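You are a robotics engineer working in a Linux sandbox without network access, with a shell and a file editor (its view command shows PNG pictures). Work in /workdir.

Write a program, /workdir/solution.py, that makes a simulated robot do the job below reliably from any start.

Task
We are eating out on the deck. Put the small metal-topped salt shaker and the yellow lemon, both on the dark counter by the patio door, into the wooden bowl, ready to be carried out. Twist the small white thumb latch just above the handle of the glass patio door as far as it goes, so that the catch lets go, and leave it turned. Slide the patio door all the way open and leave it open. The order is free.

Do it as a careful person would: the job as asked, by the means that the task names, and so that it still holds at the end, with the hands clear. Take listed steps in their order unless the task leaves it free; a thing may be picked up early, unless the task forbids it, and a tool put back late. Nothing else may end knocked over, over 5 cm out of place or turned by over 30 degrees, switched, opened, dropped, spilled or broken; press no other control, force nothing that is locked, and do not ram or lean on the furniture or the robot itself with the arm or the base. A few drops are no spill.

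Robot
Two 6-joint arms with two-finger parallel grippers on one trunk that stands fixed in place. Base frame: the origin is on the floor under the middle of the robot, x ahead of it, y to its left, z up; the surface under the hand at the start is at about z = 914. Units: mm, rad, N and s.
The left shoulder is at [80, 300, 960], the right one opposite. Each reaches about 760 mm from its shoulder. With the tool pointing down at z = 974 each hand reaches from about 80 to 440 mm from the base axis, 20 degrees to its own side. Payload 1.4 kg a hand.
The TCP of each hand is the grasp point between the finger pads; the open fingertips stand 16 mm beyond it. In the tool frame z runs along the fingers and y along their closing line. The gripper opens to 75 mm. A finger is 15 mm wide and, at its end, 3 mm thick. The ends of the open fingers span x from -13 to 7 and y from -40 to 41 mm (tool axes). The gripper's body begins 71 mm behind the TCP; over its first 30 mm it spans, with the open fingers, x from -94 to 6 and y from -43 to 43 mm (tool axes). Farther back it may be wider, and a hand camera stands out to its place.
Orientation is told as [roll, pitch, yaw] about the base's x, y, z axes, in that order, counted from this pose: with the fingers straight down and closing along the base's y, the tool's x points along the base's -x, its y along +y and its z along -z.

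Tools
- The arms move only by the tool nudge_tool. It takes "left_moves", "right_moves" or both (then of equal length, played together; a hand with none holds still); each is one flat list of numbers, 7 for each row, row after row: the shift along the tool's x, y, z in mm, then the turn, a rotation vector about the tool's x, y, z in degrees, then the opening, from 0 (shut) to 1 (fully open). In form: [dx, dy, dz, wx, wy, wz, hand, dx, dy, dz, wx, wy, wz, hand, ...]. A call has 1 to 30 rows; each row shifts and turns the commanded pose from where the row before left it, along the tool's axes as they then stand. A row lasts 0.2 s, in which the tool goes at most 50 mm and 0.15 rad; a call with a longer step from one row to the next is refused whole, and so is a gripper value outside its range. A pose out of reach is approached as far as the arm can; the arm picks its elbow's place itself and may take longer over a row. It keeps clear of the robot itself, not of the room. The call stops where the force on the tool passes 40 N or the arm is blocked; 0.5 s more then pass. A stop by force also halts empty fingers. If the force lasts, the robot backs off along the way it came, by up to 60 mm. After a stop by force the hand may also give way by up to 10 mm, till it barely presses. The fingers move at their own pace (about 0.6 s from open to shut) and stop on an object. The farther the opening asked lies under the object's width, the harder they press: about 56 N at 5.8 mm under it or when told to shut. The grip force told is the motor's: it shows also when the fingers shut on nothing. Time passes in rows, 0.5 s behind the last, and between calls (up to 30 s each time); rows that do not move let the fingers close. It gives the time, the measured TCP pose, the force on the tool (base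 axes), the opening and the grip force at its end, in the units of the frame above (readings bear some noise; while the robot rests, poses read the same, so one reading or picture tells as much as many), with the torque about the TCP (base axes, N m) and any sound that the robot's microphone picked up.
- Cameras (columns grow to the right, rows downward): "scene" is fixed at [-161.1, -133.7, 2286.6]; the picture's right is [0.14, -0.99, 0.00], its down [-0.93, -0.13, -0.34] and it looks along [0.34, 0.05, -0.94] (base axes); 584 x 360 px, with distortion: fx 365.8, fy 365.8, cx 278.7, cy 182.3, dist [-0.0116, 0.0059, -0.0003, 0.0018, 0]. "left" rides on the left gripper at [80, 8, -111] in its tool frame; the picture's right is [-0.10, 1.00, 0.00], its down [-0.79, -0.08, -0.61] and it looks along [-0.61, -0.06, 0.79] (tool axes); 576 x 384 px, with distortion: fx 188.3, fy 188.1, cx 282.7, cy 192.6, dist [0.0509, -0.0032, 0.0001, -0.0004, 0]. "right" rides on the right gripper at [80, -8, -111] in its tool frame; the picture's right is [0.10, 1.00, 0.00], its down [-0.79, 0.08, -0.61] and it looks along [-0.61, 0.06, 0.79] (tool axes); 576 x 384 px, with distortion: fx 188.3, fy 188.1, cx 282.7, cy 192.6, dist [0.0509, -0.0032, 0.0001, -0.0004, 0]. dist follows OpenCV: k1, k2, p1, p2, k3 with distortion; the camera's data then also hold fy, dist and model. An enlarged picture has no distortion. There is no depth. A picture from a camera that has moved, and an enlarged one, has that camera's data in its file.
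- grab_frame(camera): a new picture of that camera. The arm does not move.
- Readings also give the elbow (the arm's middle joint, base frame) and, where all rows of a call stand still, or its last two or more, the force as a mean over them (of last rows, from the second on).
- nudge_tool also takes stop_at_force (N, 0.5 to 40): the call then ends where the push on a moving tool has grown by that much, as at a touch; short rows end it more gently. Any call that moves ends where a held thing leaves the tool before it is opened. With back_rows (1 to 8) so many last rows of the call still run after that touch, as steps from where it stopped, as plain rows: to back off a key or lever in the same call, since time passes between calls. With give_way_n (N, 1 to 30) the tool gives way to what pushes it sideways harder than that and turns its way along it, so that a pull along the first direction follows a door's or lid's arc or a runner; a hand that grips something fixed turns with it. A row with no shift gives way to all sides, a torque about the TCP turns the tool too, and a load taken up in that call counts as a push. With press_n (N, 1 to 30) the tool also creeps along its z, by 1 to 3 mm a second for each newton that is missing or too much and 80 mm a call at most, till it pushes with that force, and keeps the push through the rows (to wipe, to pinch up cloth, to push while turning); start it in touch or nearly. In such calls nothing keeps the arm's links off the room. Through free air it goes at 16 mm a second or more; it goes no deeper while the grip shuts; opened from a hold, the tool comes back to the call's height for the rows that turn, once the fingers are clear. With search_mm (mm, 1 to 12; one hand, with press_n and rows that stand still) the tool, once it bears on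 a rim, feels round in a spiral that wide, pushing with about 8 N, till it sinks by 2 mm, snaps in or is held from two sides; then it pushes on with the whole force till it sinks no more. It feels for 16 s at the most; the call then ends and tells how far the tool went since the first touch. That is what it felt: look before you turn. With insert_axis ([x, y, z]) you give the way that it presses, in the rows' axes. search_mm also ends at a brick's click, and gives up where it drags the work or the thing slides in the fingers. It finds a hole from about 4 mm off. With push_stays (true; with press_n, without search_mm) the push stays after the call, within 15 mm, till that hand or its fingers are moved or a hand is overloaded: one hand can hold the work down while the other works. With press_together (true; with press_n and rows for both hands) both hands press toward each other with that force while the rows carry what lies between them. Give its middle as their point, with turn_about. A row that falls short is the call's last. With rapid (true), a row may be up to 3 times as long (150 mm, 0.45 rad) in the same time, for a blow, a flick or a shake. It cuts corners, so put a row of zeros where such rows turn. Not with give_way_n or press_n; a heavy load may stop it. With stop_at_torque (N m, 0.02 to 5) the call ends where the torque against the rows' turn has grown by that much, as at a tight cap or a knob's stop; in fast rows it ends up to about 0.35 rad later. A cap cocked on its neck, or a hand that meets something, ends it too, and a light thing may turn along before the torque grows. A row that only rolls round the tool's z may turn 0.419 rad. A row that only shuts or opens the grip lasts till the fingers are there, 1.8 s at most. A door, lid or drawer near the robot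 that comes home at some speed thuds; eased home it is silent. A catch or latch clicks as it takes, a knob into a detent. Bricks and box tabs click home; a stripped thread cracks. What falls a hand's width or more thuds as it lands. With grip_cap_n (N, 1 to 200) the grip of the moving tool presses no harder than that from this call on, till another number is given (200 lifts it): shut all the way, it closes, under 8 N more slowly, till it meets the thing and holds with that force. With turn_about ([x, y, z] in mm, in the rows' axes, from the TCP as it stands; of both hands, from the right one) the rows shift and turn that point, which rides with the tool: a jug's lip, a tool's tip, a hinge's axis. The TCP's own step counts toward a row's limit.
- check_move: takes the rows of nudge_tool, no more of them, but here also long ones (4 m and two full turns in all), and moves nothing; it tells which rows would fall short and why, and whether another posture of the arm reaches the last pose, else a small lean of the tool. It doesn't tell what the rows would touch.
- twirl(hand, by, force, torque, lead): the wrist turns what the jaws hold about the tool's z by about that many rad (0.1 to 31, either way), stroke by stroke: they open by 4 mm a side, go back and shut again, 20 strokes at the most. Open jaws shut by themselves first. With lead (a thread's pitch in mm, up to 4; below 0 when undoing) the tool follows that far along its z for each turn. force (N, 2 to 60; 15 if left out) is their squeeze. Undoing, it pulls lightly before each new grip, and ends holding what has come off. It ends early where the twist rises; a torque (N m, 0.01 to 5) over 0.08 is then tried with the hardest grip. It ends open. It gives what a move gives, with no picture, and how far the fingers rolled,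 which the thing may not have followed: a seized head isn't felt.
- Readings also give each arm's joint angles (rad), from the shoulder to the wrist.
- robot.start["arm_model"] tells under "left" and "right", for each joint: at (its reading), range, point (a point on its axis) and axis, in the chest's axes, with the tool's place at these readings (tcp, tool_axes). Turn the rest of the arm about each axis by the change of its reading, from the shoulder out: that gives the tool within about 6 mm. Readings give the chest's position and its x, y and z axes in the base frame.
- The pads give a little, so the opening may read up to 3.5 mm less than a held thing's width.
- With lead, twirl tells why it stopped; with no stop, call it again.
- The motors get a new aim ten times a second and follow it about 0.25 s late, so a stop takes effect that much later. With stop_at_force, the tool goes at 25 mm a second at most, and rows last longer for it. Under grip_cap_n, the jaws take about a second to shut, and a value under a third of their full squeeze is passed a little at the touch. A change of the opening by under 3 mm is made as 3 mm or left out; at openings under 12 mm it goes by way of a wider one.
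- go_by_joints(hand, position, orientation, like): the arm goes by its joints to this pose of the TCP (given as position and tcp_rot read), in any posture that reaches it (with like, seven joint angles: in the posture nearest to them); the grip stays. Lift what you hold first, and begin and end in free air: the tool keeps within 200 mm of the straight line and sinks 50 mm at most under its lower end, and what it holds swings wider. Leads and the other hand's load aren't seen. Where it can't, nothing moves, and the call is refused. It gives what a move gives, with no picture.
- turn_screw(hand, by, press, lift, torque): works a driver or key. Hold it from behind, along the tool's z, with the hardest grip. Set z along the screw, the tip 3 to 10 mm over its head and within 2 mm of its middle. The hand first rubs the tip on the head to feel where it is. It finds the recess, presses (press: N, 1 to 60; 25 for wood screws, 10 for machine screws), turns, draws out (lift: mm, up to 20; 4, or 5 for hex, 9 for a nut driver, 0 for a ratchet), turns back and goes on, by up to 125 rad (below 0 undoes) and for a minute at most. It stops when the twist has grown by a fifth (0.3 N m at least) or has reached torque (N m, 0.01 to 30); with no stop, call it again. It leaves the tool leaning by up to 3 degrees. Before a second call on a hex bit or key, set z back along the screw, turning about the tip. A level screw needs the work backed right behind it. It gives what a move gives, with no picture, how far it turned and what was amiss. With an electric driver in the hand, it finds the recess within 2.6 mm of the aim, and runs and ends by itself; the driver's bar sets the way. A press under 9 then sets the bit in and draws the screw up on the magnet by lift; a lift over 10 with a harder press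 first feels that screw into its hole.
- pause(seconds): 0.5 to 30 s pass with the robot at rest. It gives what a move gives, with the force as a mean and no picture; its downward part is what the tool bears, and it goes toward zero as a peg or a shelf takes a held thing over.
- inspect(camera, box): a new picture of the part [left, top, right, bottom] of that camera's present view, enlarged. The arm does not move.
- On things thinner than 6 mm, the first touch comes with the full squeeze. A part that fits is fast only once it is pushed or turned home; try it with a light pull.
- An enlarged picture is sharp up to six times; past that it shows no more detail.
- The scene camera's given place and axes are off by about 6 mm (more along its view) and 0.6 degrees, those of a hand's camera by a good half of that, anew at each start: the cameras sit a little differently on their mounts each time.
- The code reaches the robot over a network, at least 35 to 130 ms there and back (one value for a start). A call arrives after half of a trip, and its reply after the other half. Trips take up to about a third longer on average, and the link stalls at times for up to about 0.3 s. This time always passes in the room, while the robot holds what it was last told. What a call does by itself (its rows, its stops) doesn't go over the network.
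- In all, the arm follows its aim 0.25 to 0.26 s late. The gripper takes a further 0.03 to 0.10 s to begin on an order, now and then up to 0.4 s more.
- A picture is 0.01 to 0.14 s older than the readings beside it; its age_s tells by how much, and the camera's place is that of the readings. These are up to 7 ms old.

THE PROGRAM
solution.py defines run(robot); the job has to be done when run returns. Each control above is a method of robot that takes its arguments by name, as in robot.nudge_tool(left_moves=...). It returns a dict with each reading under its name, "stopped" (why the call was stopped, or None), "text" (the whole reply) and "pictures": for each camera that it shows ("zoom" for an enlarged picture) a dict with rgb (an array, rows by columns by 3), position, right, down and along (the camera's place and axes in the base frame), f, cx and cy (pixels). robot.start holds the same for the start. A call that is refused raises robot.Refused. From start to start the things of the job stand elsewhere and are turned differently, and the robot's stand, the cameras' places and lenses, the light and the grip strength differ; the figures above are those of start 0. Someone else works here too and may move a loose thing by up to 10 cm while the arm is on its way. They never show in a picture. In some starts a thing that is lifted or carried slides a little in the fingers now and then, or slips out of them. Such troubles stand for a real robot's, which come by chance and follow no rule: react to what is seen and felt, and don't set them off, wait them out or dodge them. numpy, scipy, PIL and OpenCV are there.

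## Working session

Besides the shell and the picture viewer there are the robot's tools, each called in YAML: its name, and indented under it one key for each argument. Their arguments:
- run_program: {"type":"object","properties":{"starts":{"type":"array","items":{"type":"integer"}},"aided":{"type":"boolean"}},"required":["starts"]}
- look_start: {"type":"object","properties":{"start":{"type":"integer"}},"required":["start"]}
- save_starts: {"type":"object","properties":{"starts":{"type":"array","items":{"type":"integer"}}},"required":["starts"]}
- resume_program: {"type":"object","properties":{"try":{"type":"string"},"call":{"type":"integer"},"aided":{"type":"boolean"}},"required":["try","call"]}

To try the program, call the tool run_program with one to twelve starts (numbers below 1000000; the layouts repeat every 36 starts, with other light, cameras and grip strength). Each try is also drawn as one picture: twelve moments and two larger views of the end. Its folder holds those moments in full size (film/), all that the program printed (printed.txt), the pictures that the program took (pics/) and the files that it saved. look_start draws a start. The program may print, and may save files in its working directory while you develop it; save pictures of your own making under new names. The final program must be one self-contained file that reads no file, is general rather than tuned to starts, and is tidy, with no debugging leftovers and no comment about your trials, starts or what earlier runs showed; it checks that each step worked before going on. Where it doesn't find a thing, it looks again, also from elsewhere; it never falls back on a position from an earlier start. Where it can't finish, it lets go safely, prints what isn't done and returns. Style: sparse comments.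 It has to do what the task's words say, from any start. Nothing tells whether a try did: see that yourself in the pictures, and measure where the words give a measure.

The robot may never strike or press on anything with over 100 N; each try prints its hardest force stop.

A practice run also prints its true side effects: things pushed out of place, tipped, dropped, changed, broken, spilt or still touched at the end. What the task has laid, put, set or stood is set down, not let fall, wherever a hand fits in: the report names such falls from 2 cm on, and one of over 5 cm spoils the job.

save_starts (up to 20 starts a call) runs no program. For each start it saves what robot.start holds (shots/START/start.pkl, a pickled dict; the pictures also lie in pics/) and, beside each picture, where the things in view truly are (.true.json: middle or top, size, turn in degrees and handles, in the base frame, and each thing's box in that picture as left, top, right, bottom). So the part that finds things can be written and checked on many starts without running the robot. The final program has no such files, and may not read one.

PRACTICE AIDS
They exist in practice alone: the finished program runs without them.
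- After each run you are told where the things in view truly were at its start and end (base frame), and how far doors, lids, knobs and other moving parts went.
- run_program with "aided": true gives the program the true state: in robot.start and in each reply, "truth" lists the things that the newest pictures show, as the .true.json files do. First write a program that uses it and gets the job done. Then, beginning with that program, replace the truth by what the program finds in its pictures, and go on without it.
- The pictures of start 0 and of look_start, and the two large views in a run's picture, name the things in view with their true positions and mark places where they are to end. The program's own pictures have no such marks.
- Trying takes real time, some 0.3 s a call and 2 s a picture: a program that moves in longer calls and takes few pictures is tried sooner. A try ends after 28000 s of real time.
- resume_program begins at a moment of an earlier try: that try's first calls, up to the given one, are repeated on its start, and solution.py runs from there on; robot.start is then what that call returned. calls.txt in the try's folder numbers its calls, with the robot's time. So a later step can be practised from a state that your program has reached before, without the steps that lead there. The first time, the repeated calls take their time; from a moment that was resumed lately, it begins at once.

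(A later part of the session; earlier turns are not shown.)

run_program:
  starts: [160,170,172,185,169,173,1034,1022,1044,1062,1068,1010]

```text
start 160: the program ran to its end; ended at 658 s after 427 calls; force stops 14, the hardest at 42 N; side effects: none; picture: runs/057_start160/film.png
truly, at the start (base frame, mm): salt shaker middle [463.0, -642.0, 958.0], turned 138.0 degrees; wooden bowl middle [234.0, -670.0, 970.0], turned -125.0 degrees; lemon middle [456.0, -728.0, 942.0], turned 8.0 degrees; patio door latch middle [671.0, -102.0, 1132.0], turned to -0.0 degrees (shut 0.0, open 50.0); patio door middle [698.0, 297.0, 993.0], slid to 0.0 (shut 0.0, open 740.0); top counter drawer middle [253.0, -827.0, 802.0], slid to 0.0 (shut 0.0, open 400.0)
truly, at the end (base frame, mm): salt shaker middle [249.0, -693.0, 966.0], turned 179.0 degrees; wooden bowl middle [235.0, -675.0, 970.0], turned -120.0 degrees; lemon middle [217.0, -654.0, 950.0], turned -123.0 degrees; patio door latch middle [671.0, 635.0, 1141.0], turned to 49.9 degrees (shut 0.0, open 50.0); patio door middle [698.0, 1037.0, 993.0], slid to 740.0 (shut 0.0, open 740.0)
truly, parts that move: patio door latch turns from 0 (shut) to 50 (open) degrees: -0 at the start, -0 to 50 on the way, 49.9 at the end; patio door slides from 0 (shut) to 740 (open) mm: 0 at the start, 0 to 740 on the way, 740 at the end; top counter drawer slides from 0 (shut) to 400 (open) mm: 0 at the start, 0 to 0 on the way, 0 at the end; fan wall switch turns from -6 (shut) to 6 (open) degrees: 6 at the start, 6 to 6 on the way, 6 at the end; counter light switch turns from -6 (shut) to 6 (open) degrees: 6 at the start, 6 to 6 on the way, 6 at the end; middle counter drawer slides from 0 (shut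) to 400 (open) mm: 0 at the start, 0 to 0 on the way, 0 at the end
t 658.0 stops 94

start 170: the program ran to its end; ended at 381 s after 249 calls; force stops 6, the hardest at 44 N; side effects: none; picture: runs/057_start170/film.png
truly, at the start (base frame, mm): salt shaker middle [329.0, -541.0, 958.0], turned -6.0 degrees; wooden bowl middle [45.0, -655.0, 970.0], turned -54.0 degrees; lemon middle [258.0, -688.0, 942.0], turned -133.0 degrees; patio door latch middle [571.0, -102.0, 1132.0], turned to -0.0 degrees (shut 0.0, open 50.0); patio door middle [598.0, 297.0, 993.0], slid to 0.0 (shut 0.0, open 740.0)
truly, at the end (base frame, mm): salt shaker middle [62.0, -669.0, 969.0], turned 7.0 degrees; wooden bowl middle [45.0, -656.0, 970.0], turned -55.0 degrees; patio door latch middle [571.0, 635.0, 1141.0], turned to 49.9 degrees (shut 0.0, open 50.0); patio door middle [598.0, 1037.0, 993.0], slid to 740.0 (shut 0.0, open 740.0); fan wall switch middle [533.0, -796.0, 1092.0], turned to 6.0 degrees (shut -6.0, open 6.0); tumbler middle [197.0, -850.0, 960.0], turned -90.0 degrees
truly, parts that move: patio door latch turns from 0 (shut) to 50 (open) degrees: -0 at the start, -0 to 50 on the way, 49.9 at the end; patio door slides from 0 (shut) to 740 (open) mm: 0 at the start, 0 to 740 on the way, 740 at the end; fan wall switch turns from -6 (shut) to 6 (open) degrees: 6 at the start, 6 to 6 on the way, 6 at the end; counter light switch turns from -6 (shut) to 6 (open) degrees: 6 at the start, 6 to 6 on the way, 6 at the end
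t 380.9 stops 32

start 172: the program ran to its end; ended at 418 s after 269 calls; force stops 5, the hardest at 50 N; side effects: none; picture: runs/057_start172/film.png
truly, at the start (base frame, mm): salt shaker middle [366.0, -665.0, 958.0], turned 144.0 degrees; wooden bowl middle [101.0, -704.0, 970.0], turned -93.0 degrees; lemon middle [350.0, -779.0, 942.0], turned 148.0 degrees; patio door latch middle [621.0, -152.0, 1132.0], turned to -0.0 degrees (shut 0.0, open 50.0); patio door middle [648.0, 247.0, 993.0], slid to 0.0 (shut 0.0, open 740.0); top counter drawer middle [203.0, -877.0, 802.0], slid to 0.0 (shut 0.0, open 400.0); tumbler middle [300.0, -932.0, 960.0], turned -90.0 degrees
truly, at the end (base frame, mm): salt shaker middle [82.0, -711.0, 948.0], turned 16.0 degrees; wooden bowl middle [102.0, -705.0, 970.0], turned -96.0 degrees; lemon middle [123.0, -687.0, 952.0], turned 123.0 degrees; patio door latch middle [621.0, 585.0, 1141.0], turned to 49.9 degrees (shut 0.0, open 50.0); patio door middle [648.0, 987.0, 993.0], slid to 740.0 (shut 0.0, open 740.0)
truly, parts that move: patio door latch turns from 0 (shut) to 50 (open) degrees: -0 at the start, -0 to 50 on the way, 49.9 at the end; patio door slides from 0 (shut) to 740 (open) mm: 0 at the start, 0 to 740 on the way, 740 at the end; top counter drawer slides from 0 (shut) to 400 (open) mm: 0 at the start, 0 to 0 on the way, 0 at the end; counter light switch turns from -6 (shut) to 6 (open) degrees: 6 at the start, 6 to 6 on the way, 6 at the end; middle counter drawer slides from 0 (shut) to 400 (open) mm: 0 at the start, 0 to 0 on the way, 0 at the end; fan wall switch turns from -6 (shut) to 6 (open) degrees: 6 at the start, 6 to 6 on the way, 6 at the end
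Trying again: the shaker slipped from the fingers.
Trying again: the shaker slipped from the fingers.
t 418.4 stops 14

start 185: the program ran to its end; ended at 510 s after 334 calls; force stops 4, the hardest at 45 N; side effects: none; picture: runs/057_start185/film.png
truly, at the start (base frame, mm): salt shaker middle [448.0, -596.0, 958.0], turned 21.0 degrees; wooden bowl middle [255.0, -690.0, 970.0], turned -123.0 degrees; lemon middle [456.0, -739.0, 942.0], turned -92.0 degrees; patio door latch middle [671.0, -102.0, 1132.0], turned to -0.0 degrees (shut 0.0, open 50.0); patio door middle [698.0, 297.0, 993.0], slid to 0.0 (shut 0.0, open 740.0); top counter drawer middle [253.0, -827.0, 802.0], slid to 0.0 (shut 0.0, open 400.0); tumbler middle [350.0, -888.0, 960.0], turned -90.0 degrees
truly, at the end (base frame, mm): salt shaker middle [160.0, -698.0, 966.0], turned 60.0 degrees; wooden bowl middle [183.0, -693.0, 970.0], turned -116.0 degrees; lemon middle [208.0, -690.0, 951.0], turned -82.0 degrees; patio door latch middle [671.0, 635.0, 1141.0], turned to 49.9 degrees (shut 0.0, open 50.0); patio door middle [698.0, 1037.0, 993.0], slid to 740.0 (shut 0.0, open 740.0); tumbler middle [350.0, -888.0, 960.0], turned -90.0 degrees
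truly, parts that move: patio door latch turns from 0 (shut) to 50 (open) degrees: -0 at the start, -0 to 50 on the way, 49.9 at the end; patio door slides from 0 (shut) to 740 (open) mm: 0 at the start, 0 to 740 on the way, 740 at the end; top counter drawer slides from 0 (shut) to 400 (open) mm: 0 at the start, 0 to 0 on the way, 0 at the end; fan wall switch turns from -6 (shut) to 6 (open) degrees: 6 at the start, 6 to 6 on the way, 6 at the end; counter light switch turns from -6 (shut) to 6 (open) degrees: 6 at the start, 6 to 6 on the way, 6 at the end; middle counter drawer slides from 0 (shut) to 400 (open) mm: 0 at the start, 0 to 0 on the way, 0 at the end
t 509.5 stops 55

start 169: the program ran to its end; ended at 615 s after 399 calls; force stops 36, the hardest at 40 N; side effects: none; picture: runs/057_start169/film.png
truly, at the start (base frame, mm): salt shaker middle [433.0, -620.0, 958.0], turned 40.0 degrees; wooden bowl middle [214.0, -648.0, 970.0], turned 137.0 degrees; lemon middle [424.0, -756.0, 942.0], turned -155.0 degrees; patio door latch middle [721.0, -152.0, 1132.0], turned to -0.0 degrees (shut 0.0, open 50.0); patio door middle [748.0, 247.0, 993.0], slid to 0.0 (shut 0.0, open 740.0)
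truly, at the end (base frame, mm): salt shaker middle [214.0, -739.0, 966.0], turned -32.0 degrees; wooden bowl middle [232.0, -724.0, 970.0], turned 137.0 degrees; lemon middle [245.0, -705.0, 951.0], turned 131.0 degrees; patio door latch middle [721.0, 585.0, 1141.0], turned to 49.9 degrees (shut 0.0, open 50.0); patio door middle [748.0, 987.0, 993.0], slid to 740.0 (shut 0.0, open 740.0); tumbler middle [400.0, -867.0, 960.0], turned -90.0 degrees
truly, parts that move: patio door latch turns from 0 (shut) to 50 (open) degrees: -0 at the start, -0 to 50 on the way, 49.9 at the end; patio door slides from 0 (shut) to 740 (open) mm: 0 at the start, 0 to 740 on the way, 740 at the end; top counter drawer slides from 0 (shut) to 400 (open) mm: 0 at the start, 0 to 0 on the way, 0 at the end; fan wall switch turns from -6 (shut) to 6 (open) degrees: 6 at the start, 6 to 6 on the way, 6 at the end; counter light switch turns from -6 (shut) to 6 (open) degrees: 6 at the start, 6 to 6 on the way, 6 at the end; middle counter drawer slides from 0 (shut) to 400 (open) mm: 0 at the start, 0 to 0 on the way, 0 at the end
t 615.1 stops 75

start 173: the program ran to its end; ended at 417 s after 268 calls; force stops 22, the hardest at 60 N; side effects: none; picture: runs/057_start173/film.png
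truly, at the start (base frame, mm): salt shaker middle [461.0, -458.0, 958.0], turned -130.0 degrees; wooden bowl middle [294.0, -609.0, 970.0], turned 32.0 degrees; lemon middle [463.0, -668.0, 942.0], turned -93.0 degrees; patio door latch middle [671.0, -52.0, 1132.0], turned to -0.0 degrees (shut 0.0, open 50.0); patio door middle [698.0, 347.0, 993.0], slid to 0.0 (shut 0.0, open 740.0); top counter drawer middle [253.0, -777.0, 802.0], slid to 0.0 (shut 0.0, open 400.0); tumbler middle [384.0, -800.0, 960.0], turned -90.0 degrees
truly, at the end (base frame, mm): salt shaker middle [318.0, -603.0, 966.0], turned -83.0 degrees; wooden bowl middle [296.0, -610.0, 970.0], turned 29.0 degrees; lemon middle [272.0, -618.0, 950.0], turned -63.0 degrees; patio door latch middle [671.0, 685.0, 1141.0], turned to 49.9 degrees (shut 0.0, open 50.0); patio door middle [698.0, 1087.0, 993.0], slid to 740.0 (shut 0.0, open 740.0); tumbler middle [384.0, -800.0, 960.0], turned -90.0 degrees; fan wall switch middle [633.0, -746.0, 1092.0], turned to 6.0 degrees (shut -6.0, open 6.0); top counter drawer middle [253.0, -777.0, 802.0], slid to 0.0 (shut 0.0, open 400.0); cookbook middle [455.0, -716.0, 1468.0], turned -91.0 degrees
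truly, parts that move: patio door latch turns from 0 (shut) to 50 (open) degrees: -0 at the start, -0 to 50 on the way, 49.9 at the end; patio door slides from 0 (shut) to 740 (open) mm: 0 at the start, 0 to 740 on the way, 740 at the end; top counter drawer slides from 0 (shut) to 400 (open) mm: 0 at the start, 0 to 0 on the way, 0 at the end; counter light switch turns from -6 (shut) to 6 (open) degrees: 6 at the start, 6 to 6 on the way, 6 at the end; fan wall switch turns from -6 (shut) to 6 (open) degrees: 6 at the start, 6 to 6 on the way, 6 at the end; middle counter drawer slides from 0 (shut) to 400 (open) mm: 0 at the start, 0 to 0 on the way, 0 at the end
t 417.3 stops 60

start 1034: the program ran to its end; ended at 344 s after 233 calls; force stops 5, the hardest at 44 N; side effects: none; picture: runs/057_start1034/film.png
truly, at the start (base frame, mm): salt shaker middle [329.0, -541.0, 958.0], turned -6.0 degrees; wooden bowl middle [45.0, -655.0, 970.0], turned -54.0 degrees; lemon middle [258.0, -688.0, 942.0], turned -133.0 degrees; patio door latch middle [571.0, -102.0, 1132.0], turned to -0.0 degrees (shut 0.0, open 50.0); patio door middle [598.0, 297.0, 993.0], slid to 0.0 (shut 0.0, open 740.0); tumbler middle [197.0, -850.0, 960.0], turned -90.0 degrees
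truly, at the end (base frame, mm): salt shaker middle [65.0, -660.0, 968.0], turned 6.0 degrees; wooden bowl middle [45.0, -655.0, 970.0], turned -54.0 degrees; lemon middle [18.0, -655.0, 951.0], turned -85.0 degrees; patio door latch middle [571.0, 635.0, 1141.0], turned to 49.9 degrees (shut 0.0, open 50.0); patio door middle [598.0, 1037.0, 993.0], slid to 740.0 (shut 0.0, open 740.0); fan wall switch middle [533.0, -796.0, 1092.0], turned to 6.0 degrees (shut -6.0, open 6.0); tumbler middle [197.0, -850.0, 960.0], turned -90.0 degrees
truly, parts that move: patio door latch turns from 0 (shut) to 50 (open) degrees: -0 at the start, -0 to 50 on the way, 49.9 at the end; patio door slides from 0 (shut) to 740 (open) mm: 0 at the start, 0 to 740 on the way, 740 at the end; fan wall switch turns from -6 (shut) to 6 (open) degrees: 6 at the start, 6 to 6 on the way, 6 at the end; counter light switch turns from -6 (shut) to 6 (open) degrees: 6 at the start, 6 to 6 on the way, 6 at the end
t 344.0 stops 6

start 1022: the program ran to its end; ended at 628 s after 410 calls; force stops 11, the hardest at 47 N; side effects: none; picture: runs/057_start1022/film.png
truly, at the start (base frame, mm): salt shaker middle [443.0, -572.0, 958.0], turned -57.0 degrees; wooden bowl middle [236.0, -694.0, 970.0], turned -153.0 degrees; lemon middle [438.0, -714.0, 942.0], turned 32.0 degrees; patio door middle [748.0, 247.0, 993.0], slid to 0.0 (shut 0.0, open 740.0); tumbler middle [400.0, -867.0, 960.0], turned -90.0 degrees
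truly, at the end (base frame, mm): salt shaker middle [211.0, -713.0, 966.0], turned -147.0 degrees; wooden bowl middle [231.0, -701.0, 970.0], turned -153.0 degrees; lemon middle [252.0, -686.0, 950.0], turned 134.0 degrees; patio door latch middle [721.0, 585.0, 1141.0], turned to 49.9 degrees (shut 0.0, open 50.0); patio door middle [748.0, 987.0, 993.0], slid to 740.0 (shut 0.0, open 740.0); tumbler middle [400.0, -867.0, 960.0], turned -90.0 degrees
truly, parts that move: patio door slides from 0 (shut) to 740 (open) mm: 0 at the start, 0 to 740 on the way, 740 at the end; fan wall switch turns from -6 (shut) to 6 (open) degrees: 6 at the start, 6 to 6 on the way, 6 at the end; counter light switch turns from -6 (shut) to 6 (open) degrees: 6 at the start, 6 to 6 on the way, 6 at the end; patio door latch turns from 0 (shut) to 50 (open) degrees: -0 at the start, -0 to 50 on the way, 49.9 at the end
t 627.5 stops 81

start 1044: the program ran to its end; ended at 461 s after 304 calls; force stops 11, the hardest at 46 N; side effects: none; picture: runs/057_start1044/film.png
truly, at the start (base frame, mm): salt shaker middle [359.0, -577.0, 958.0], turned -38.0 degrees; wooden bowl middle [131.0, -691.0, 970.0], turned 84.0 degrees; lemon middle [406.0, -753.0, 942.0], turned -28.0 degrees; patio door latch middle [621.0, -102.0, 1132.0], turned to -0.0 degrees (shut 0.0, open 50.0); patio door middle [648.0, 297.0, 993.0], slid to 0.0 (shut 0.0, open 740.0); tumbler middle [300.0, -818.0, 960.0], turned -90.0 degrees
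truly, at the end (base frame, mm): salt shaker middle [111.0, -703.0, 969.0], turned -130.0 degrees; wooden bowl middle [131.0, -691.0, 970.0], turned 84.0 degrees; lemon middle [151.0, -681.0, 950.0], turned -56.0 degrees; patio door latch middle [621.0, 635.0, 1141.0], turned to 49.9 degrees (shut 0.0, open 50.0); patio door middle [648.0, 1037.0, 993.0], slid to 740.0 (shut 0.0, open 740.0); tumbler middle [300.0, -818.0, 960.0], turned -90.0 degrees; fan wall switch middle [583.0, -796.0, 1092.0], turned to 6.0 degrees (shut -6.0, open 6.0); cookbook middle [405.0, -766.0, 1468.0], turned -91.0 degrees
truly, parts that move: patio door latch turns from 0 (shut) to 50 (open) degrees: -0 at the start, -0 to 50 on the way, 49.9 at the end; patio door slides from 0 (shut) to 740 (open) mm: 0 at the start, 0 to 740 on the way, 740 at the end; fan wall switch turns from -6 (shut) to 6 (open) degrees: 6 at the start, 6 to 6 on the way, 6 at the end; counter light switch turns from -6 (shut) to 6 (open) degrees: 6 at the start, 6 to 6 on the way, 6 at the end; middle counter drawer slides from 0 (shut) to 400 (open) mm: 0 at the start, 0 to 0 on the way, 0 at the end
t 460.6 stops 64

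start 1062: the program ran to its end; ended at 470 s after 314 calls; force stops 2, the hardest at 42 N; side effects: none; picture: runs/057_start1062/film.png
truly, at the start (base frame, mm): salt shaker middle [414.0, -639.0, 958.0], turned 75.0 degrees; wooden bowl middle [218.0, -684.0, 970.0], turned 40.0 degrees; lemon middle [466.0, -733.0, 942.0], turned -138.0 degrees; patio door latch middle [671.0, -102.0, 1132.0], turned to -0.0 degrees (shut 0.0, open 50.0); patio door middle [698.0, 297.0, 993.0], slid to 0.0 (shut 0.0, open 740.0); tumbler middle [350.0, -904.0, 960.0], turned -90.0 degrees
truly, at the end (base frame, mm): salt shaker middle [240.0, -690.0, 966.0], turned 130.0 degrees; wooden bowl middle [218.0, -685.0, 970.0], turned 41.0 degrees; lemon middle [194.0, -683.0, 951.0], turned -106.0 degrees; patio door latch middle [671.0, 635.0, 1141.0], turned to 49.9 degrees (shut 0.0, open 50.0); patio door middle [698.0, 1037.0, 993.0], slid to 740.0 (shut 0.0, open 740.0)
truly, parts that move: patio door latch turns from 0 (shut) to 50 (open) degrees: -0 at the start, -0 to 50 on the way, 49.9 at the end; patio door slides from 0 (shut) to 740 (open) mm: 0 at the start, 0 to 740 on the way, 740 at the end; fan wall switch turns from -6 (shut) to 6 (open) degrees: 6 at the start, 6 to 6 on the way, 6 at the end; counter light switch turns from -6 (shut) to 6 (open) degrees: 6 at the start, 6 to 6 on the way, 6 at the end
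t 470.3 stops 50

start 1068: the program ran to its end; ended at 347 s after 239 calls; force stops 7, the hardest at 50 N; side effects: none; picture: runs/057_start1068/film.png
truly, at the start (base frame, mm): salt shaker middle [443.0, -581.0, 958.0], turned 180.0 degrees; wooden bowl middle [248.0, -665.0, 970.0], turned -92.0 degrees; lemon middle [454.0, -730.0, 942.0], turned -18.0 degrees; patio door latch middle [671.0, -102.0, 1132.0], turned to -0.0 degrees (shut 0.0, open 50.0); patio door middle [698.0, 297.0, 993.0], slid to 0.0 (shut 0.0, open 740.0); top counter drawer middle [253.0, -827.0, 802.0], slid to 0.0 (shut 0.0, open 400.0); tumbler middle [308.0, -850.0, 960.0], turned -90.0 degrees
truly, at the end (base frame, mm): salt shaker middle [234.0, -683.0, 966.0], turned 85.0 degrees; wooden bowl middle [248.0, -665.0, 970.0], turned -92.0 degrees; lemon middle [258.0, -642.0, 951.0], turned -25.0 degrees; patio door latch middle [671.0, 635.0, 1141.0], turned to 49.9 degrees (shut 0.0, open 50.0); patio door middle [698.0, 1037.0, 993.0], slid to 740.0 (shut 0.0, open 740.0); tumbler middle [308.0, -850.0, 960.0], turned -90.0 degrees
truly, parts that move: patio door latch turns from 0 (shut) to 50 (open) degrees: -0 at the start, -0 to 50 on the way, 49.9 at the end; patio door slides from 0 (shut) to 740 (open) mm: 0 at the start, 0 to 740 on the way, 740 at the end; top counter drawer slides from 0 (shut) to 400 (open) mm: 0 at the start, 0 to 0 on the way, 0 at the end; fan wall switch turns from -6 (shut) to 6 (open) degrees: 6 at the start, 6 to 6 on the way, 6 at the end; counter light switch turns from -6 (shut) to 6 (open) degrees: 6 at the start, 6 to 6 on the way, 6 at the end; middle counter drawer slides from 0 (shut) to 400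 (open) mm: 0 at the start, 0 to 0 on the way, 0 at the end
t 347.1 stops 21

start 1010: the program ran to its end; ended at 629 s after 401 calls; force stops 29, the hardest at 46 N; side effects: none; picture: runs/057_start1010/film.png
truly, at the start (base frame, mm): salt shaker middle [431.0, -607.0, 958.0], turned -53.0 degrees; wooden bowl middle [187.0, -656.0, 970.0], turned 88.0 degrees; lemon middle [476.0, -781.0, 942.0], turned 85.0 degrees; patio door latch middle [721.0, -152.0, 1132.0], turned to -0.0 degrees (shut 0.0, open 50.0); patio door middle [748.0, 247.0, 993.0], slid to 0.0 (shut 0.0, open 740.0)
truly, at the end (base frame, mm): salt shaker middle [209.0, -652.0, 966.0], turned -24.0 degrees; wooden bowl middle [187.0, -656.0, 970.0], turned 88.0 degrees; lemon middle [161.0, -653.0, 952.0], turned 107.0 degrees; patio door latch middle [721.0, 577.0, 1141.0], turned to 49.9 degrees (shut 0.0, open 50.0); patio door middle [748.0, 979.0, 993.0], slid to 731.9 (shut 0.0, open 740.0)
truly, parts that move: patio door latch turns from 0 (shut) to 50 (open) degrees: -0 at the start, -0 to 50 on the way, 49.9 at the end; patio door slides from 0 (shut) to 740 (open) mm: 0 at the start, 0 to 731.9 on the way, 731.9 at the end; top counter drawer slides from 0 (shut) to 400 (open) mm: 0 at the start, 0 to 0 on the way, 0 at the end; fan wall switch turns from -6 (shut) to 6 (open) degrees: 6 at the start, 6 to 6 on the way, 6 at the end; counter light switch turns from -6 (shut) to 6 (open) degrees: 6 at the start, 6 to 6 on the way, 6 at the end
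t 628.5 stops 89
```

```bash
cd /workdir; cp solution.py sol_057.py; grep -v STOP runs/057_start1010/log.txt | tail -22 | cut -c1-130; echo; grep -v settle runs/057_start172/log.txt | sed -n '25,110p' | cut -c1-150
```

```text
  543 656 s50 need34.0 tug 34.0 d6.6 [-5. -1.  1.] [-0.2  0.1  0.1] 17.6 39 row 11 (left hand): the arm was blocked 
  547 666 s48 need34.0 tug 34.0 d9.4 [-6. -1.  1.] [0.1 0.1 0.5] 17.6 39 row 11 (left hand): the arm was blocked 
  551 672 s47 need34.0 tug 34.0 d6.5 [-1. -1. -0.] [ 0.1 -0.1  0.2] 17.6 39 row 11 (left hand): the arm was blocked 
  554 682 s44 need34.0 tug 34.0 d9.4 [ 8.  1. -1.] [0.1 0.2 0.6] 17.6 39 row 11 (left hand): the force on the to 
  558 690 s42 need34.0 tug 34.0 d8.3 [ 4.  0. -0.] [0.  0.2 0.5] 17.6 39 row 11 (left hand): the force on the to 
  561 695 s40 need34.0 tug 33.5 d5.2 [ 1. -0.  1.] [-0.1  0.2  0.1] 17.6 39 row 10 (left hand): the force on the to 
  565 702 s38 need34.0 tug 33.5 d6.9 [ 6.  1. -0.] [-0.1  0.2  0.1] 17.6 39 row 11 (left hand): the force on the to 
  568 707 s36 need34.0 tug 33.5 d4.7 [-6. -3.  1.] [-0.1  0.2  0.2] 17.6 39 row 10 (left hand): the force on the to 
  572 717 s34 need34.0 tug 33.5 d9.8 [ 1. -1. -2.] [ 0.2 -0.2  0.3] 17.6 39 row 11 (left hand): the force on the to 
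  575 728 s33 need34.0 tug 33.5 d11.8 [ 6.  2. -2.] [0.2 0.1 0.7] 17.6 39 row 11 (left hand): the force on the to 
  578 728 s32 need34.0 tug 33.5 d-0.3 [ 2. -0.  0.] [-0.1  0.2  0.1] 17.6 39 row 9 (left hand): the force on the too 
  582 728 s31 need34.0 tug 36.5 d-0.2 [1. 1. 2.] [-0.4  0.6 -0.1] 17.6 42 row 9 (left hand): the force on the too 
  584 728 s30 need34.0 tug 38.5 d0.1 [-2. -1.  1.] [-0.1  0.   0. ] 17.6 45 row 8 (left hand): the force on the too 
  588 728 s29 need34.0 tug 39.5 d0.6 [1. 0. 1.] [-0.1  0.3 -0. ] 17.6 48 row 9 (left hand): the force on the too 
  590 728 s29 need34.0 tug 42.5 d-0.1 [2. 0. 0.] [-0.1  0.2  0.1] 17.6 51 row 7 (left hand): the force on the too 
  598 bar 0 16.6 [-32.3 762.5 986.4] [-32.9 763.4 980. ] -1.0
  605 bar 41.0 17.9 [-37.3 773.3 976.8] [-37.3 774.5 980. ] 40.0
  608 737 s37 need34.0 tug 44.5 d8.8 [13.  5.  0.] [-0.3  0.7  0.2] 17.9 53 row 12 (left hand): the force on the to 
  612 736 s37 need34.0 tug 43.5 d-1.5 [1. 1. 1.] [-0.   0.1 -0.1] 17.9 52 row 9 (left hand): the force on the too 
  615 736 s36 need34.0 tug 44.5 d0.3 [3. 1. 0.] [-0.2  0.1 -0. ] 17.9 53 row 9 (left hand): the force on the too 
  618 736 s35 need34.0 tug 44.5 d-0.0 [ 2.  1. -0.] [-0.1  0.2  0.1] 17.9 53 row 9 (left hand): the force on the too 
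  620 end 735.8764821516462

   36 sight lemon [ 355.2 -778.3  950.5] [ 0.9 -0.5  0. ] 1.00 [-2.3  2.6  4.3]
   41 gripped 53.1 [-7.5  0.5 -2.6] [-3.1  5.2  0.2]
   46 pic 8 right
   46 glance bowl [ 112.2 -701.5  980.3] [0. 0. 1.] 0.87 [-1.6  3.1  4.4]
   46    also shaker [ 387.4 -677.6  968.8] 0.67 [ 9.6 -9.2 -0. ]
   49 pic 9 right
   49 sight bowl [ 111.6 -702.3  981.1] [0. 0. 1.] 0.80 [-0.6 -0.9  0.8]
   56 down [-0.9 -1.1 -6. ] [ 0.2 -6.   0.6] 53.1
   64 pic 10 right
   64 top [ 2.1 -4.4  4.8] 0.96
   64 in bowl lemon 4600
   64    lies [  9.5  17.4 -19. ] [-0.6  0.8  0. ]
   64 in bowl shaker 0
   69 pic 11 right
   69 glance shaker [ 372.4 -658.5  964.7] [0. 0. 1.] 0.79 [-4.8 10.8 -4.9]
   69    also bowl [ 109.3 -679.8  976.2] 0.28 [-2.3 22.6 -0. ]
   69 plan shaker [ 370.2 -655.9  973.6] 0.0
   71 pic 12 right
   71 sight shaker [ 371.9 -660.   964.4] [0. 0. 1.] 0.78 [-0.5 -1.6 -0.3]
   71 plan shaker [ 369.7 -657.4  973.3] 0.0
   74 pic 13 right
   74 sight shaker [ 370.6 -661.   964.3] [0. 0. 1.] 0.74 [-1.2 -1.  -0.1]
   79 gripped 36.6 [2.6 0.5 9.5] [ 1.1 -1.1  2.3]
   83 STOP right stopped in row 4 (right hand): the held thing left the tool; the commanded pose is now the
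   83 TROUBLE the shaker slipped from the fingers
   91 pic 14 zoom
   91 overlook 10 [('bowl', array([  89., -697.,  970.]), array([0., 0., 1.]), np.float64(1.0)), ('shaker', array([ 221., -632.,  934.]), array([-0.9,
   96 pic 15 right
   96 glance bowl [ 115.2 -703.4  982.4] [0. 0. 1.] 1.00 [25.9 -6.8 12.8]
   96    also shaker [ 254.6 -648.6  946.9] 0.70 [ 8.1 -9.8 -0.1]
   99 pic 16 right
   99 top [-1.2 -3.3  3. ] 0.96
   99 in bowl lemon 4670
   99    lies [  9.3  17.4 -19. ] [ 0.6 -0.8  0. ]
   99 in bowl shaker 0
  103 pic 17 right
  103 glance shaker [ 251.9 -645.7  929.4] [-0.8  0.6  0. ] 0.79 [  5.3  -6.8 -17.5]
  103    also bowl [ 111.5 -706.6  965.2] 0.99 [-3.6 -3.2  0.3]
  103 plan shaker [ 249.4 -643.3  936.7] 4.0
  106 pic 18 right
  106 sight shaker [ 244.1 -642.3  931.7] [-0.8  0.6  0. ] 0.77 [-7.8  3.4  2.2]
  106 plan shaker [ 241.8 -640.   938.4] 3.9
  109 pic 19 right
  109 sight shaker [ 241.  -643.1  934.6] [-0.8  0.6  0. ] 0.74 [-3.3 -0.6  3.4]
  115 gripped 38.9 [-4.2 -0.6  5.9] [-2.1  5.3  0.4]
  117 STOP right stopped in row 6 (right hand): the held thing left the tool; the commanded pose is now the
  117 TROUBLE the shaker slipped from the fingers
  125 pic 20 zoom
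  125 overlook 10 [('bowl', array([  89., -697.,  970.]), array([0., 0., 1.]), np.float64(1.0)), ('shaker', array([ 258., -673.,  934.]), array([-0.8,
  130 pic 21 right
  130 glance bowl [ 114.7 -703.3  982.3] [0. 0. 1.] 1.00 [25.5 -6.8 12.6]
  130    also shaker [ 292.9 -692.5  946.7] 0.73 [  9.5 -13.   -0. ]
  133 pic 22 right
  133 top [-0.8 -3.3  3.3] 0.96
  133 in bowl lemon 4719
  133    lies [  9.2  17.3 -19. ] [-0.6  0.8  0. ]
  133 in bowl shaker 0
  138 pic 23 right
  138 glance shaker [ 289.6 -692.3  926.1] [-0.8  0.6  0. ] 0.74 [ -3.4   0.2 -20.6]
  138    also bowl [ 108.2 -716.5  961.7] 0.77 [ -6.5 -13.2   0.1]
  138 plan shaker [ 286.2 -689.   932.7] 3.4
  142 pic 24 right
  142 sight shaker [ 281.2 -682.7  934.7] [-0.8  0.6  0. ] 0.74 [-8.4  9.6  8.5]
  142 plan shaker [ 278.4 -679.9  940. ] 3.3
  145 pic 25 right
  145 sight shaker [ 279.  -684.3  936.3] [-0.8  0.6  0. ] 0.75 [-2.8 -1.1  2.9]
  150 gripped 38.9 [-2.7 -1.   6.4] [-0.2  0.4  0. ]
  155 pic 26 right
  155 glance bowl [ 113.5 -704.3  978.3] [0. 0. 1.] 0.87 [ 9.2 -8.9  6.7]
  159 pic 27 right
  159 sight bowl [ 114.3 -708.   980.2] [0. 0. 1.] 0.81 [ 0.8 -3.7  1.9]
  166 down [-1.1 -1.5 12.4] [ 1.4 -1.4 10.9] 38.6
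  174 pic 28 right
  174 top [0.5 0.7 5.4] 0.95
  174 in bowl lemon 5029
  174    lies [ 21.   18.5 -19. ] [-0.6  0.8  0. ]
  174 in bowl shaker 4007
  174    lies [-16.3  -9.5  -3.5] [0. 0. 1.]
  185 pic 29 right
  185 leaf right [-12.5 -25.   -4.2] [-2.99, 0.0, 0.85]
  188 pic 30 right
  188 near [-0.1 -3.2  1.1] roll -3.0 latch 0 0.87
  195 touch [ -23.6    0.7 1124.1] [-3.6 -0.2 -2.8] None
  198 latch grip 11.9 [ -23.6   -0.1 1122.2] -3.196747872686365
  201 latch 44.3923453400329 [0.3 0.1 0.2] False None 11.9
  202 latch 49.95874002344559 47.60163192323685 [0.4 0.4 0.3] True None 11.9
```

```bash
cd /workdir && for s in 185 169; do echo == $s; grep "bowl\|TROUBLE\|top" runs/057_start$s/log.txt | grep -v "in bowl" | cut -c1-130 | head -24; done; grep -c "STOP right" runs/057*/log.txt; grep -h "TROUBLE" runs/057*/log.txt; grep -h " room " runs/057*/log.txt
```

```text
== 185
    8 overlook 10 [('bowl', array([ 259., -674.,  970.]), array([0., 0., 1.]), np.float64(0.98)), ('lemon', array([ 457., -725.,  
   12 glance bowl [ 260.7 -689.5  980.2] [0. 0. 1.] 1.00 [  1.8 -15.8  10.6]
   16 top [-0.3 -6.8  2.9] 0.96
   20    also bowl [ 196.7 -681.3  984.5] 0.21 [-64.    8.1  -0. ]
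   36 glance bowl [ 190.5 -693.   976.8] [0. 0. 1.] 0.88 [-67.5   0.8  -3.4]
   37 glance bowl [ 189.8 -693.4  979.7] [0. 0. 1.] 0.83 [-0.7 -0.4  2.9]
   42 sight bowl [ 187.9 -693.3  977.5] [0. 0. 1.] 0.79 [-1.8  0.1 -2.2]
   57 top [ 1.4 -8.3  6.8] 0.96
   61    also bowl [ 191.6 -683.4  977.6] 0.36 [3.7 9.9 0. ]
   77 glance bowl [ 189.8 -695.6  979.8] [0. 0. 1.] 0.88 [3.6 0.9 5.4]
   81 sight bowl [ 184.5 -697.8  979.9] [0. 0. 1.] 0.82 [-5.3 -2.3  0. ]
   97 top [ 2.2 -3.3  4.3] 0.96
  175 STOP left stopped in row 6 (left hand): the arm was blocked (hand on something outside); the command
  179 STOP left stopped in row 10 (left hand): the arm was blocked (hand on something outside); the comman
  182 STOP left stopped in row 10 (left hand): the arm was blocked (hand on something outside); the comman
  187 STOP left stopped in row 6 (left hand): the arm was blocked (hand on something outside); the command
  190 STOP left stopped in row 10 (left hand): the arm was blocked (hand on something outside); the comman
  194 STOP left stopped in row 10 (left hand): the arm was blocked (hand on something outside); the comman
  213 STOP left stopped in row 10 (left hand): the arm was blocked (hand on something outside); the comman
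  217 STOP left stopped in row 10 (left hand): the arm was blocked (hand on something outside); the comman
  220 STOP left stopped in row 10 (left hand): the arm was blocked (hand on something outside); the comman
  223 STOP left stopped in row 10 (left hand): the arm was blocked (hand on something outside); the comman
  228 STOP left stopped in row 7 (left hand): the arm was blocked (hand on something outside); the command
  232 STOP left stopped in row 10 (left hand): the arm was blocked (hand on something outside); the comman
== 169
    6 overlook 10 [('bowl', array([ 194., -665.,  970.]), array([0., 0., 1.]), np.float64(0.97)), ('lemon', array([ 397., -775.,  
    9 glance bowl [ 223.  -626.   955.8] [0. 0. 1.] 0.99 [ 29.1  39.  -13.8]
   13 top [ 3.5 -2.4  5.1] 0.98
   16    also bowl [ 227.2 -645.6  948.9] 0.51 [  4.2 -19.6   0.1]
   35 glance bowl [ 237.9 -701.7  954.4] [0. 0. 1.] 0.73 [  7.6 -72.5   0.9]
   36 glance bowl [ 237.  -700.8  957.7] [0. 0. 1.] 0.74 [-0.9  0.8  3.3]
   40 sight bowl [ 243.4 -702.7  964.8] [0. 0. 1.] 0.63 [ 6.5 -1.9  7.1]
   55 top [-0.2 -2.3 -1.8] 0.96
   59    also bowl [ 234.9 -729.   954.4] 0.74 [ -8.6 -26.2   0. ]
   76 glance bowl [ 238.8 -700.7  958.2] [0. 0. 1.] 0.80 [-14.    5.3   0.8]
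   80 sight bowl [ 242.1 -708.5  960.2] [0. 0. 1.] 0.64 [ 3.3 -7.8  2.1]
   93 top [1.8 3.5 2.6] 0.98
  166 STOP right stopped in row 6 (right hand): the arm was blocked (hand on something outside); the comman
  170 STOP right stopped in row 11 (right hand): the arm was blocked (hand on something outside); the comma
  173 STOP right stopped in row 11 (right hand): the force on the tool passed its limit at 40 N (the readin
  177 STOP right stopped in row 10 (right hand): the force on the tool passed its limit at 40 N (the readin
  180 STOP right stopped in row 11 (right hand): the force on the tool passed its limit at 40 N (the readin
  183 STOP right stopped in row 8 (right hand): the force on the tool passed its limit at 40 N (the reading
  187 STOP right stopped in row 11 (right hand): the arm was blocked (hand on something outside); the comma
  205 STOP right stopped in row 11 (right hand): the force on the tool passed its limit at 40 N (the readin
  209 STOP right stopped in row 11 (right hand): the force on the tool passed its limit at 40 N (the readin
  212 STOP right stopped in row 11 (right hand): the force on the tool passed its limit at 40 N (the readin
  216 STOP right stopped in row 11 (right hand): the force on the tool passed its limit at 40 N (the readin
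  219 STOP right stopped in row 8 (right hand): the force on the tool passed its limit at 40 N (the reading
runs/057_start1010/log.txt:22
runs/057_start1022/log.txt:18
runs/057_start1034/log.txt:0
runs/057_start1044/log.txt:0
runs/057_start1062/log.txt:0
runs/057_start1068/log.txt:0
runs/057_start160/log.txt:0
runs/057_start169/log.txt:18
runs/057_start170/log.txt:0
runs/057_start172/log.txt:2
runs/057_start173/log.txt:0
runs/057_start185/log.txt:0
   83 TROUBLE the shaker slipped from the fingers
  117 TROUBLE the shaker slipped from the fingers
    5 room [ 685.7 -160.5    0. ] -0.45599999999999574 1.5109409 1
    5 room [ 717.1 -131.1    0. ] -0.03999999999999826 1.3345682839266135 1
    5 room [563.3 -30.6   0. ] 0.2000000000000014 1.0213339565163515 1
    5 room [635.2 -87.9   0. ] -0.23999999999999577 1.130845 1
    5 room [679.9 -88.3   0. ] 0.7840000000000018 1.028811 1
    6 room [ 669.3 -115.5    0. ] 0.04000000000000137 1.3027361653232183 1
    6 room [689.3 -80.3   0. ] -0.03999999999999826 1.900695953357733 1
    5 room [ 695.6 -157.9    0. ] 0.056000000000004296 1.6926122 1
    6 room [587.9 -62.6   0. ] 0.5840000000000014 0.9694604 1
    6 room [ 628.4 -117.1    0. ] -0.17599999999999785 0.9799209 1
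    6 room [667.6 -49.7   0. ] -0.19999999999999785 1.7657561469996248 1
    6 room [681.8 -82.4   0. ] -0.4159999999999978 1.9180741819520235 1
```

```bash
cd /workdir && ls runs/057_start1010/film; tail -32 runs/057_start1010/calls.txt | tr '\n' ';'; echo; for s in 169 1022 173; do echo == $s; grep -v STOP runs/057_start$s/log.txt | tail -13 | cut -c1-100; done
```

```text
00_0s.png
01_28s.png
02_65s.png
03_87s.png
04_115s.png
05_161s.png
06_201s.png
07_280s.png
08_345s.png
09_429s.png
10_591s.png
11_629s.png
370 586.8 s nudge_tool;371 587.6 s go_by_joints;372 589.5 s nudge_tool;373 590.4 s go_by_joints;374 591.2 s nudge_tool;375 592.0 s nudge_tool;376 593.2 s nudge_tool;377 594.0 s nudge_tool;378 595.6 s nudge_tool;379 596.4 s go_by_joints;380 598.0 s nudge_tool;381 599.4 s nudge_tool;382 600.2 s nudge_tool;383 602.2 s nudge_tool;384 603.0 s go_by_joints;385 604.6 s nudge_tool;386 607.6 s nudge_tool;387 608.4 s go_by_joints;388 610.7 s nudge_tool;389 611.5 s go_by_joints;390 613.9 s nudge_tool;391 614.7 s go_by_joints;392 617.0 s nudge_tool;393 617.9 s go_by_joints;394 618.6 s nudge_tool;395 619.5 s nudge_tool;396 620.9 s nudge_tool;397 622.1 s nudge_tool;398 623.3 s nudge_tool;399 626.9 s nudge_tool;400 627.7 s nudge_tool;401 628.5 s nudge_tool;
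== 169
  560 705 s35 need34.0 tug 38.5 d0.6 [ 5.  2. -2.] [ 0. -0.  0.] 17.3 46 row 8 (left hand): the forc
  563 712 s32 need34.0 tug 40.5 d6.6 [-3. -2. -1.] [ 0.  -0.2  0. ] 17.3 49 row 12 (left hand): the 
  572 bar 0 16.2 [-21.3 743.9 985.9] [-21.1 747.  980. ] -2.0
  579 bar 48.0 17.5 [-30.8 759.  984.9] [-27.1 757.8 980. ] 47.0
  582 723 s44 need34.0 tug 39.5 d11.0 [ 5.  2. -1.] [0.1 0.  0.1] 17.3 48 row 11 (left hand): the fo
  586 736 s41 need34.0 tug 38.5 d12.6 [ 4.  2. -1.] [0.2 0.1 0.6] 17.3 47 row 11 (left hand): the fo
  589 735 s40 need34.0 tug 38.5 d-0.8 [-3. -1.  1.] [-0.  0.  0.] 17.3 46 row 7 (left hand): the for
  592 735 s40 need34.0 tug 40.5 d0.5 [-2. -0.  1.] [-0.2  0.2  0.1] 17.3 49 row 8 (left hand): the f
  595 739 s37 need34.0 tug 43.5 d4.0 [-5. -3.  0.] [ 0.   0.  -0.1] 17.3 52 row 11 (left hand): the 
  598 740 s37 need34.0 tug 43.5 d0.6 [ 0. -1.  0.] [-0.1  0.1  0.1] 17.3 52 row 9 (left hand): the f
  602 740 s36 need34.0 tug 44.5 d0.3 [ 1. -0.  1.] [-0.1  0.1  0.1] 17.3 53 row 8 (left hand): the f
  604 740 s35 need34.0 tug 44.5 d-0.8 [-2. -1. -2.] [ 0.1 -0.2 -0. ] 17.3 53 row 8 (left hand): the 
  606 end 739.5715258187633
== 1022
  571 719 s40 need34.0 tug 37.0 d9.8 [-2. -2. -1.] [ 0.  -0.1  0.2] 17.4 42.0 row 11 (left hand): th
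  579 bar 0 17.0 [-30.9 752.  984.9] [-30.5 754.  980. ] -2.0
  586 bar 53.0 18.1 [-40.  765.9 979.1] [-37.7 767.  980. ] 51.0
  590 724 s50 need34.0 tug 35.5 d4.9 [3. 1. 2.] [-0.2  0.3  0.1] 17.8 41.0 row 11 (left hand): the a
  593 728 s47 need34.0 tug 36.5 d3.8 [3. 1. 0.] [ 0.2 -0.2  0.2] 17.8 42.0 row 11 (left hand): the a
  596 736 s45 need34.0 tug 37.5 d8.5 [-0. -1.  1.] [0.  0.1 0.2] 17.8 43.0 row 11 (left hand): the a
  600 745 s43 need34.0 tug 37.5 d8.5 [-0. -1.  0.] [0.  0.  0.2] 17.8 43.0 row 11 (left hand): the f
  603 745 s41 need34.0 tug 36.5 d0.0 [-1. -1.  2.] [-0.2  0.2 -0. ] 17.8 42.0 row 11 (left hand): th
  607 744 s39 need34.0 tug 38.5 d-0.5 [-2. -2.  1.] [-0.   0.1 -0.1] 17.8 45.0 row 11 (left hand): t
  610 744 s37 need34.0 tug 39.5 d-0.3 [-3. -2.  1.] [-0.1  0.2  0.2] 17.8 48.0 row 11 (left hand): t
  613 744 s36 need34.0 tug 42.5 d0.6 [ 0. -0.  1.] [-0.   0.  -0.3] 17.8 51.0 row 10 (left hand): th
  617 744 s34 need34.0 tug 44.5 d-0.1 [-0. -1. -0.] [-0.   0.1  0.2] 17.8 53 row 11 (left hand): the
  618 end 744.3390393961956
== 173
  375 725 s56 need34.0 tug 38.5 d0.2 [-3. -2.  0.] [ 0.2 -0.1 -0.3] 17.6 45 row 7 (left hand): the f
  378 734 s54 need34.0 tug 39.5 d8.9 [ 4.  2. -1.] [-0.1  0.2  0.2] 17.6 48 row 10 (left hand): the 
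  381 734 s55 need34.0 tug 38.5 d0.3 [-3. -2. -0.] [ 0.  0. -0.] 17.6 47 row 7 (left hand): the forc
  383 735 s55 need34.0 tug 41.5 d0.9 [-2. -2. -0.] [ 0.1 -0.1 -0.1] 17.6 50 row 7 (left hand): the f
  387 747 s53 need34.0 tug 44.5 d12.3 [-0.  0.  0.] [0.1 0.1 0.4] 17.6 53 row 10 (left hand): the fo
  390 750 s53 need34.0 tug 43.5 d2.4 [ 2.  1. -0.] [ 0.  -0.  -0.3] 17.6 52 row 9 (left hand): the f
  392 750 s53 need34.0 tug 44.5 d0.3 [-3. -2. -1.] [ 0.1 -0.1 -0.1] 17.6 53 row 7 (left hand): the f
  395 751 s53 need34.0 tug 44.5 d0.7 [-7. -4.  0.] [ 0.1 -0.2 -0.2] 17.6 53 row 8 (left hand): the f
  398 753 s53 need34.0 tug 44.5 d2.0 [ 3.  1. -0.] [ 0.1 -0.1 -0.2] 17.6 53 row 7 (left hand): the f
  401 752 s53 need34.0 tug 44.5 d-1.4 [-4. -3. -1.] [ 0.2 -0.2 -0.3] 17.6 53 row 7 (left hand): the 
  404 754 s53 need34.0 tug 44.5 d2.1 [3. 2. 0.] [-0.2  0.1 -0.1] 17.6 53 row 10 (left hand): the for
  407 752 s53 need34.0 tug 44.5 d-2.1 [-3. -3.  0.] [ 0.  -0.  -0.1] 17.6 53 row 7 (left hand): the 
  408 end 751.5673056191572
```

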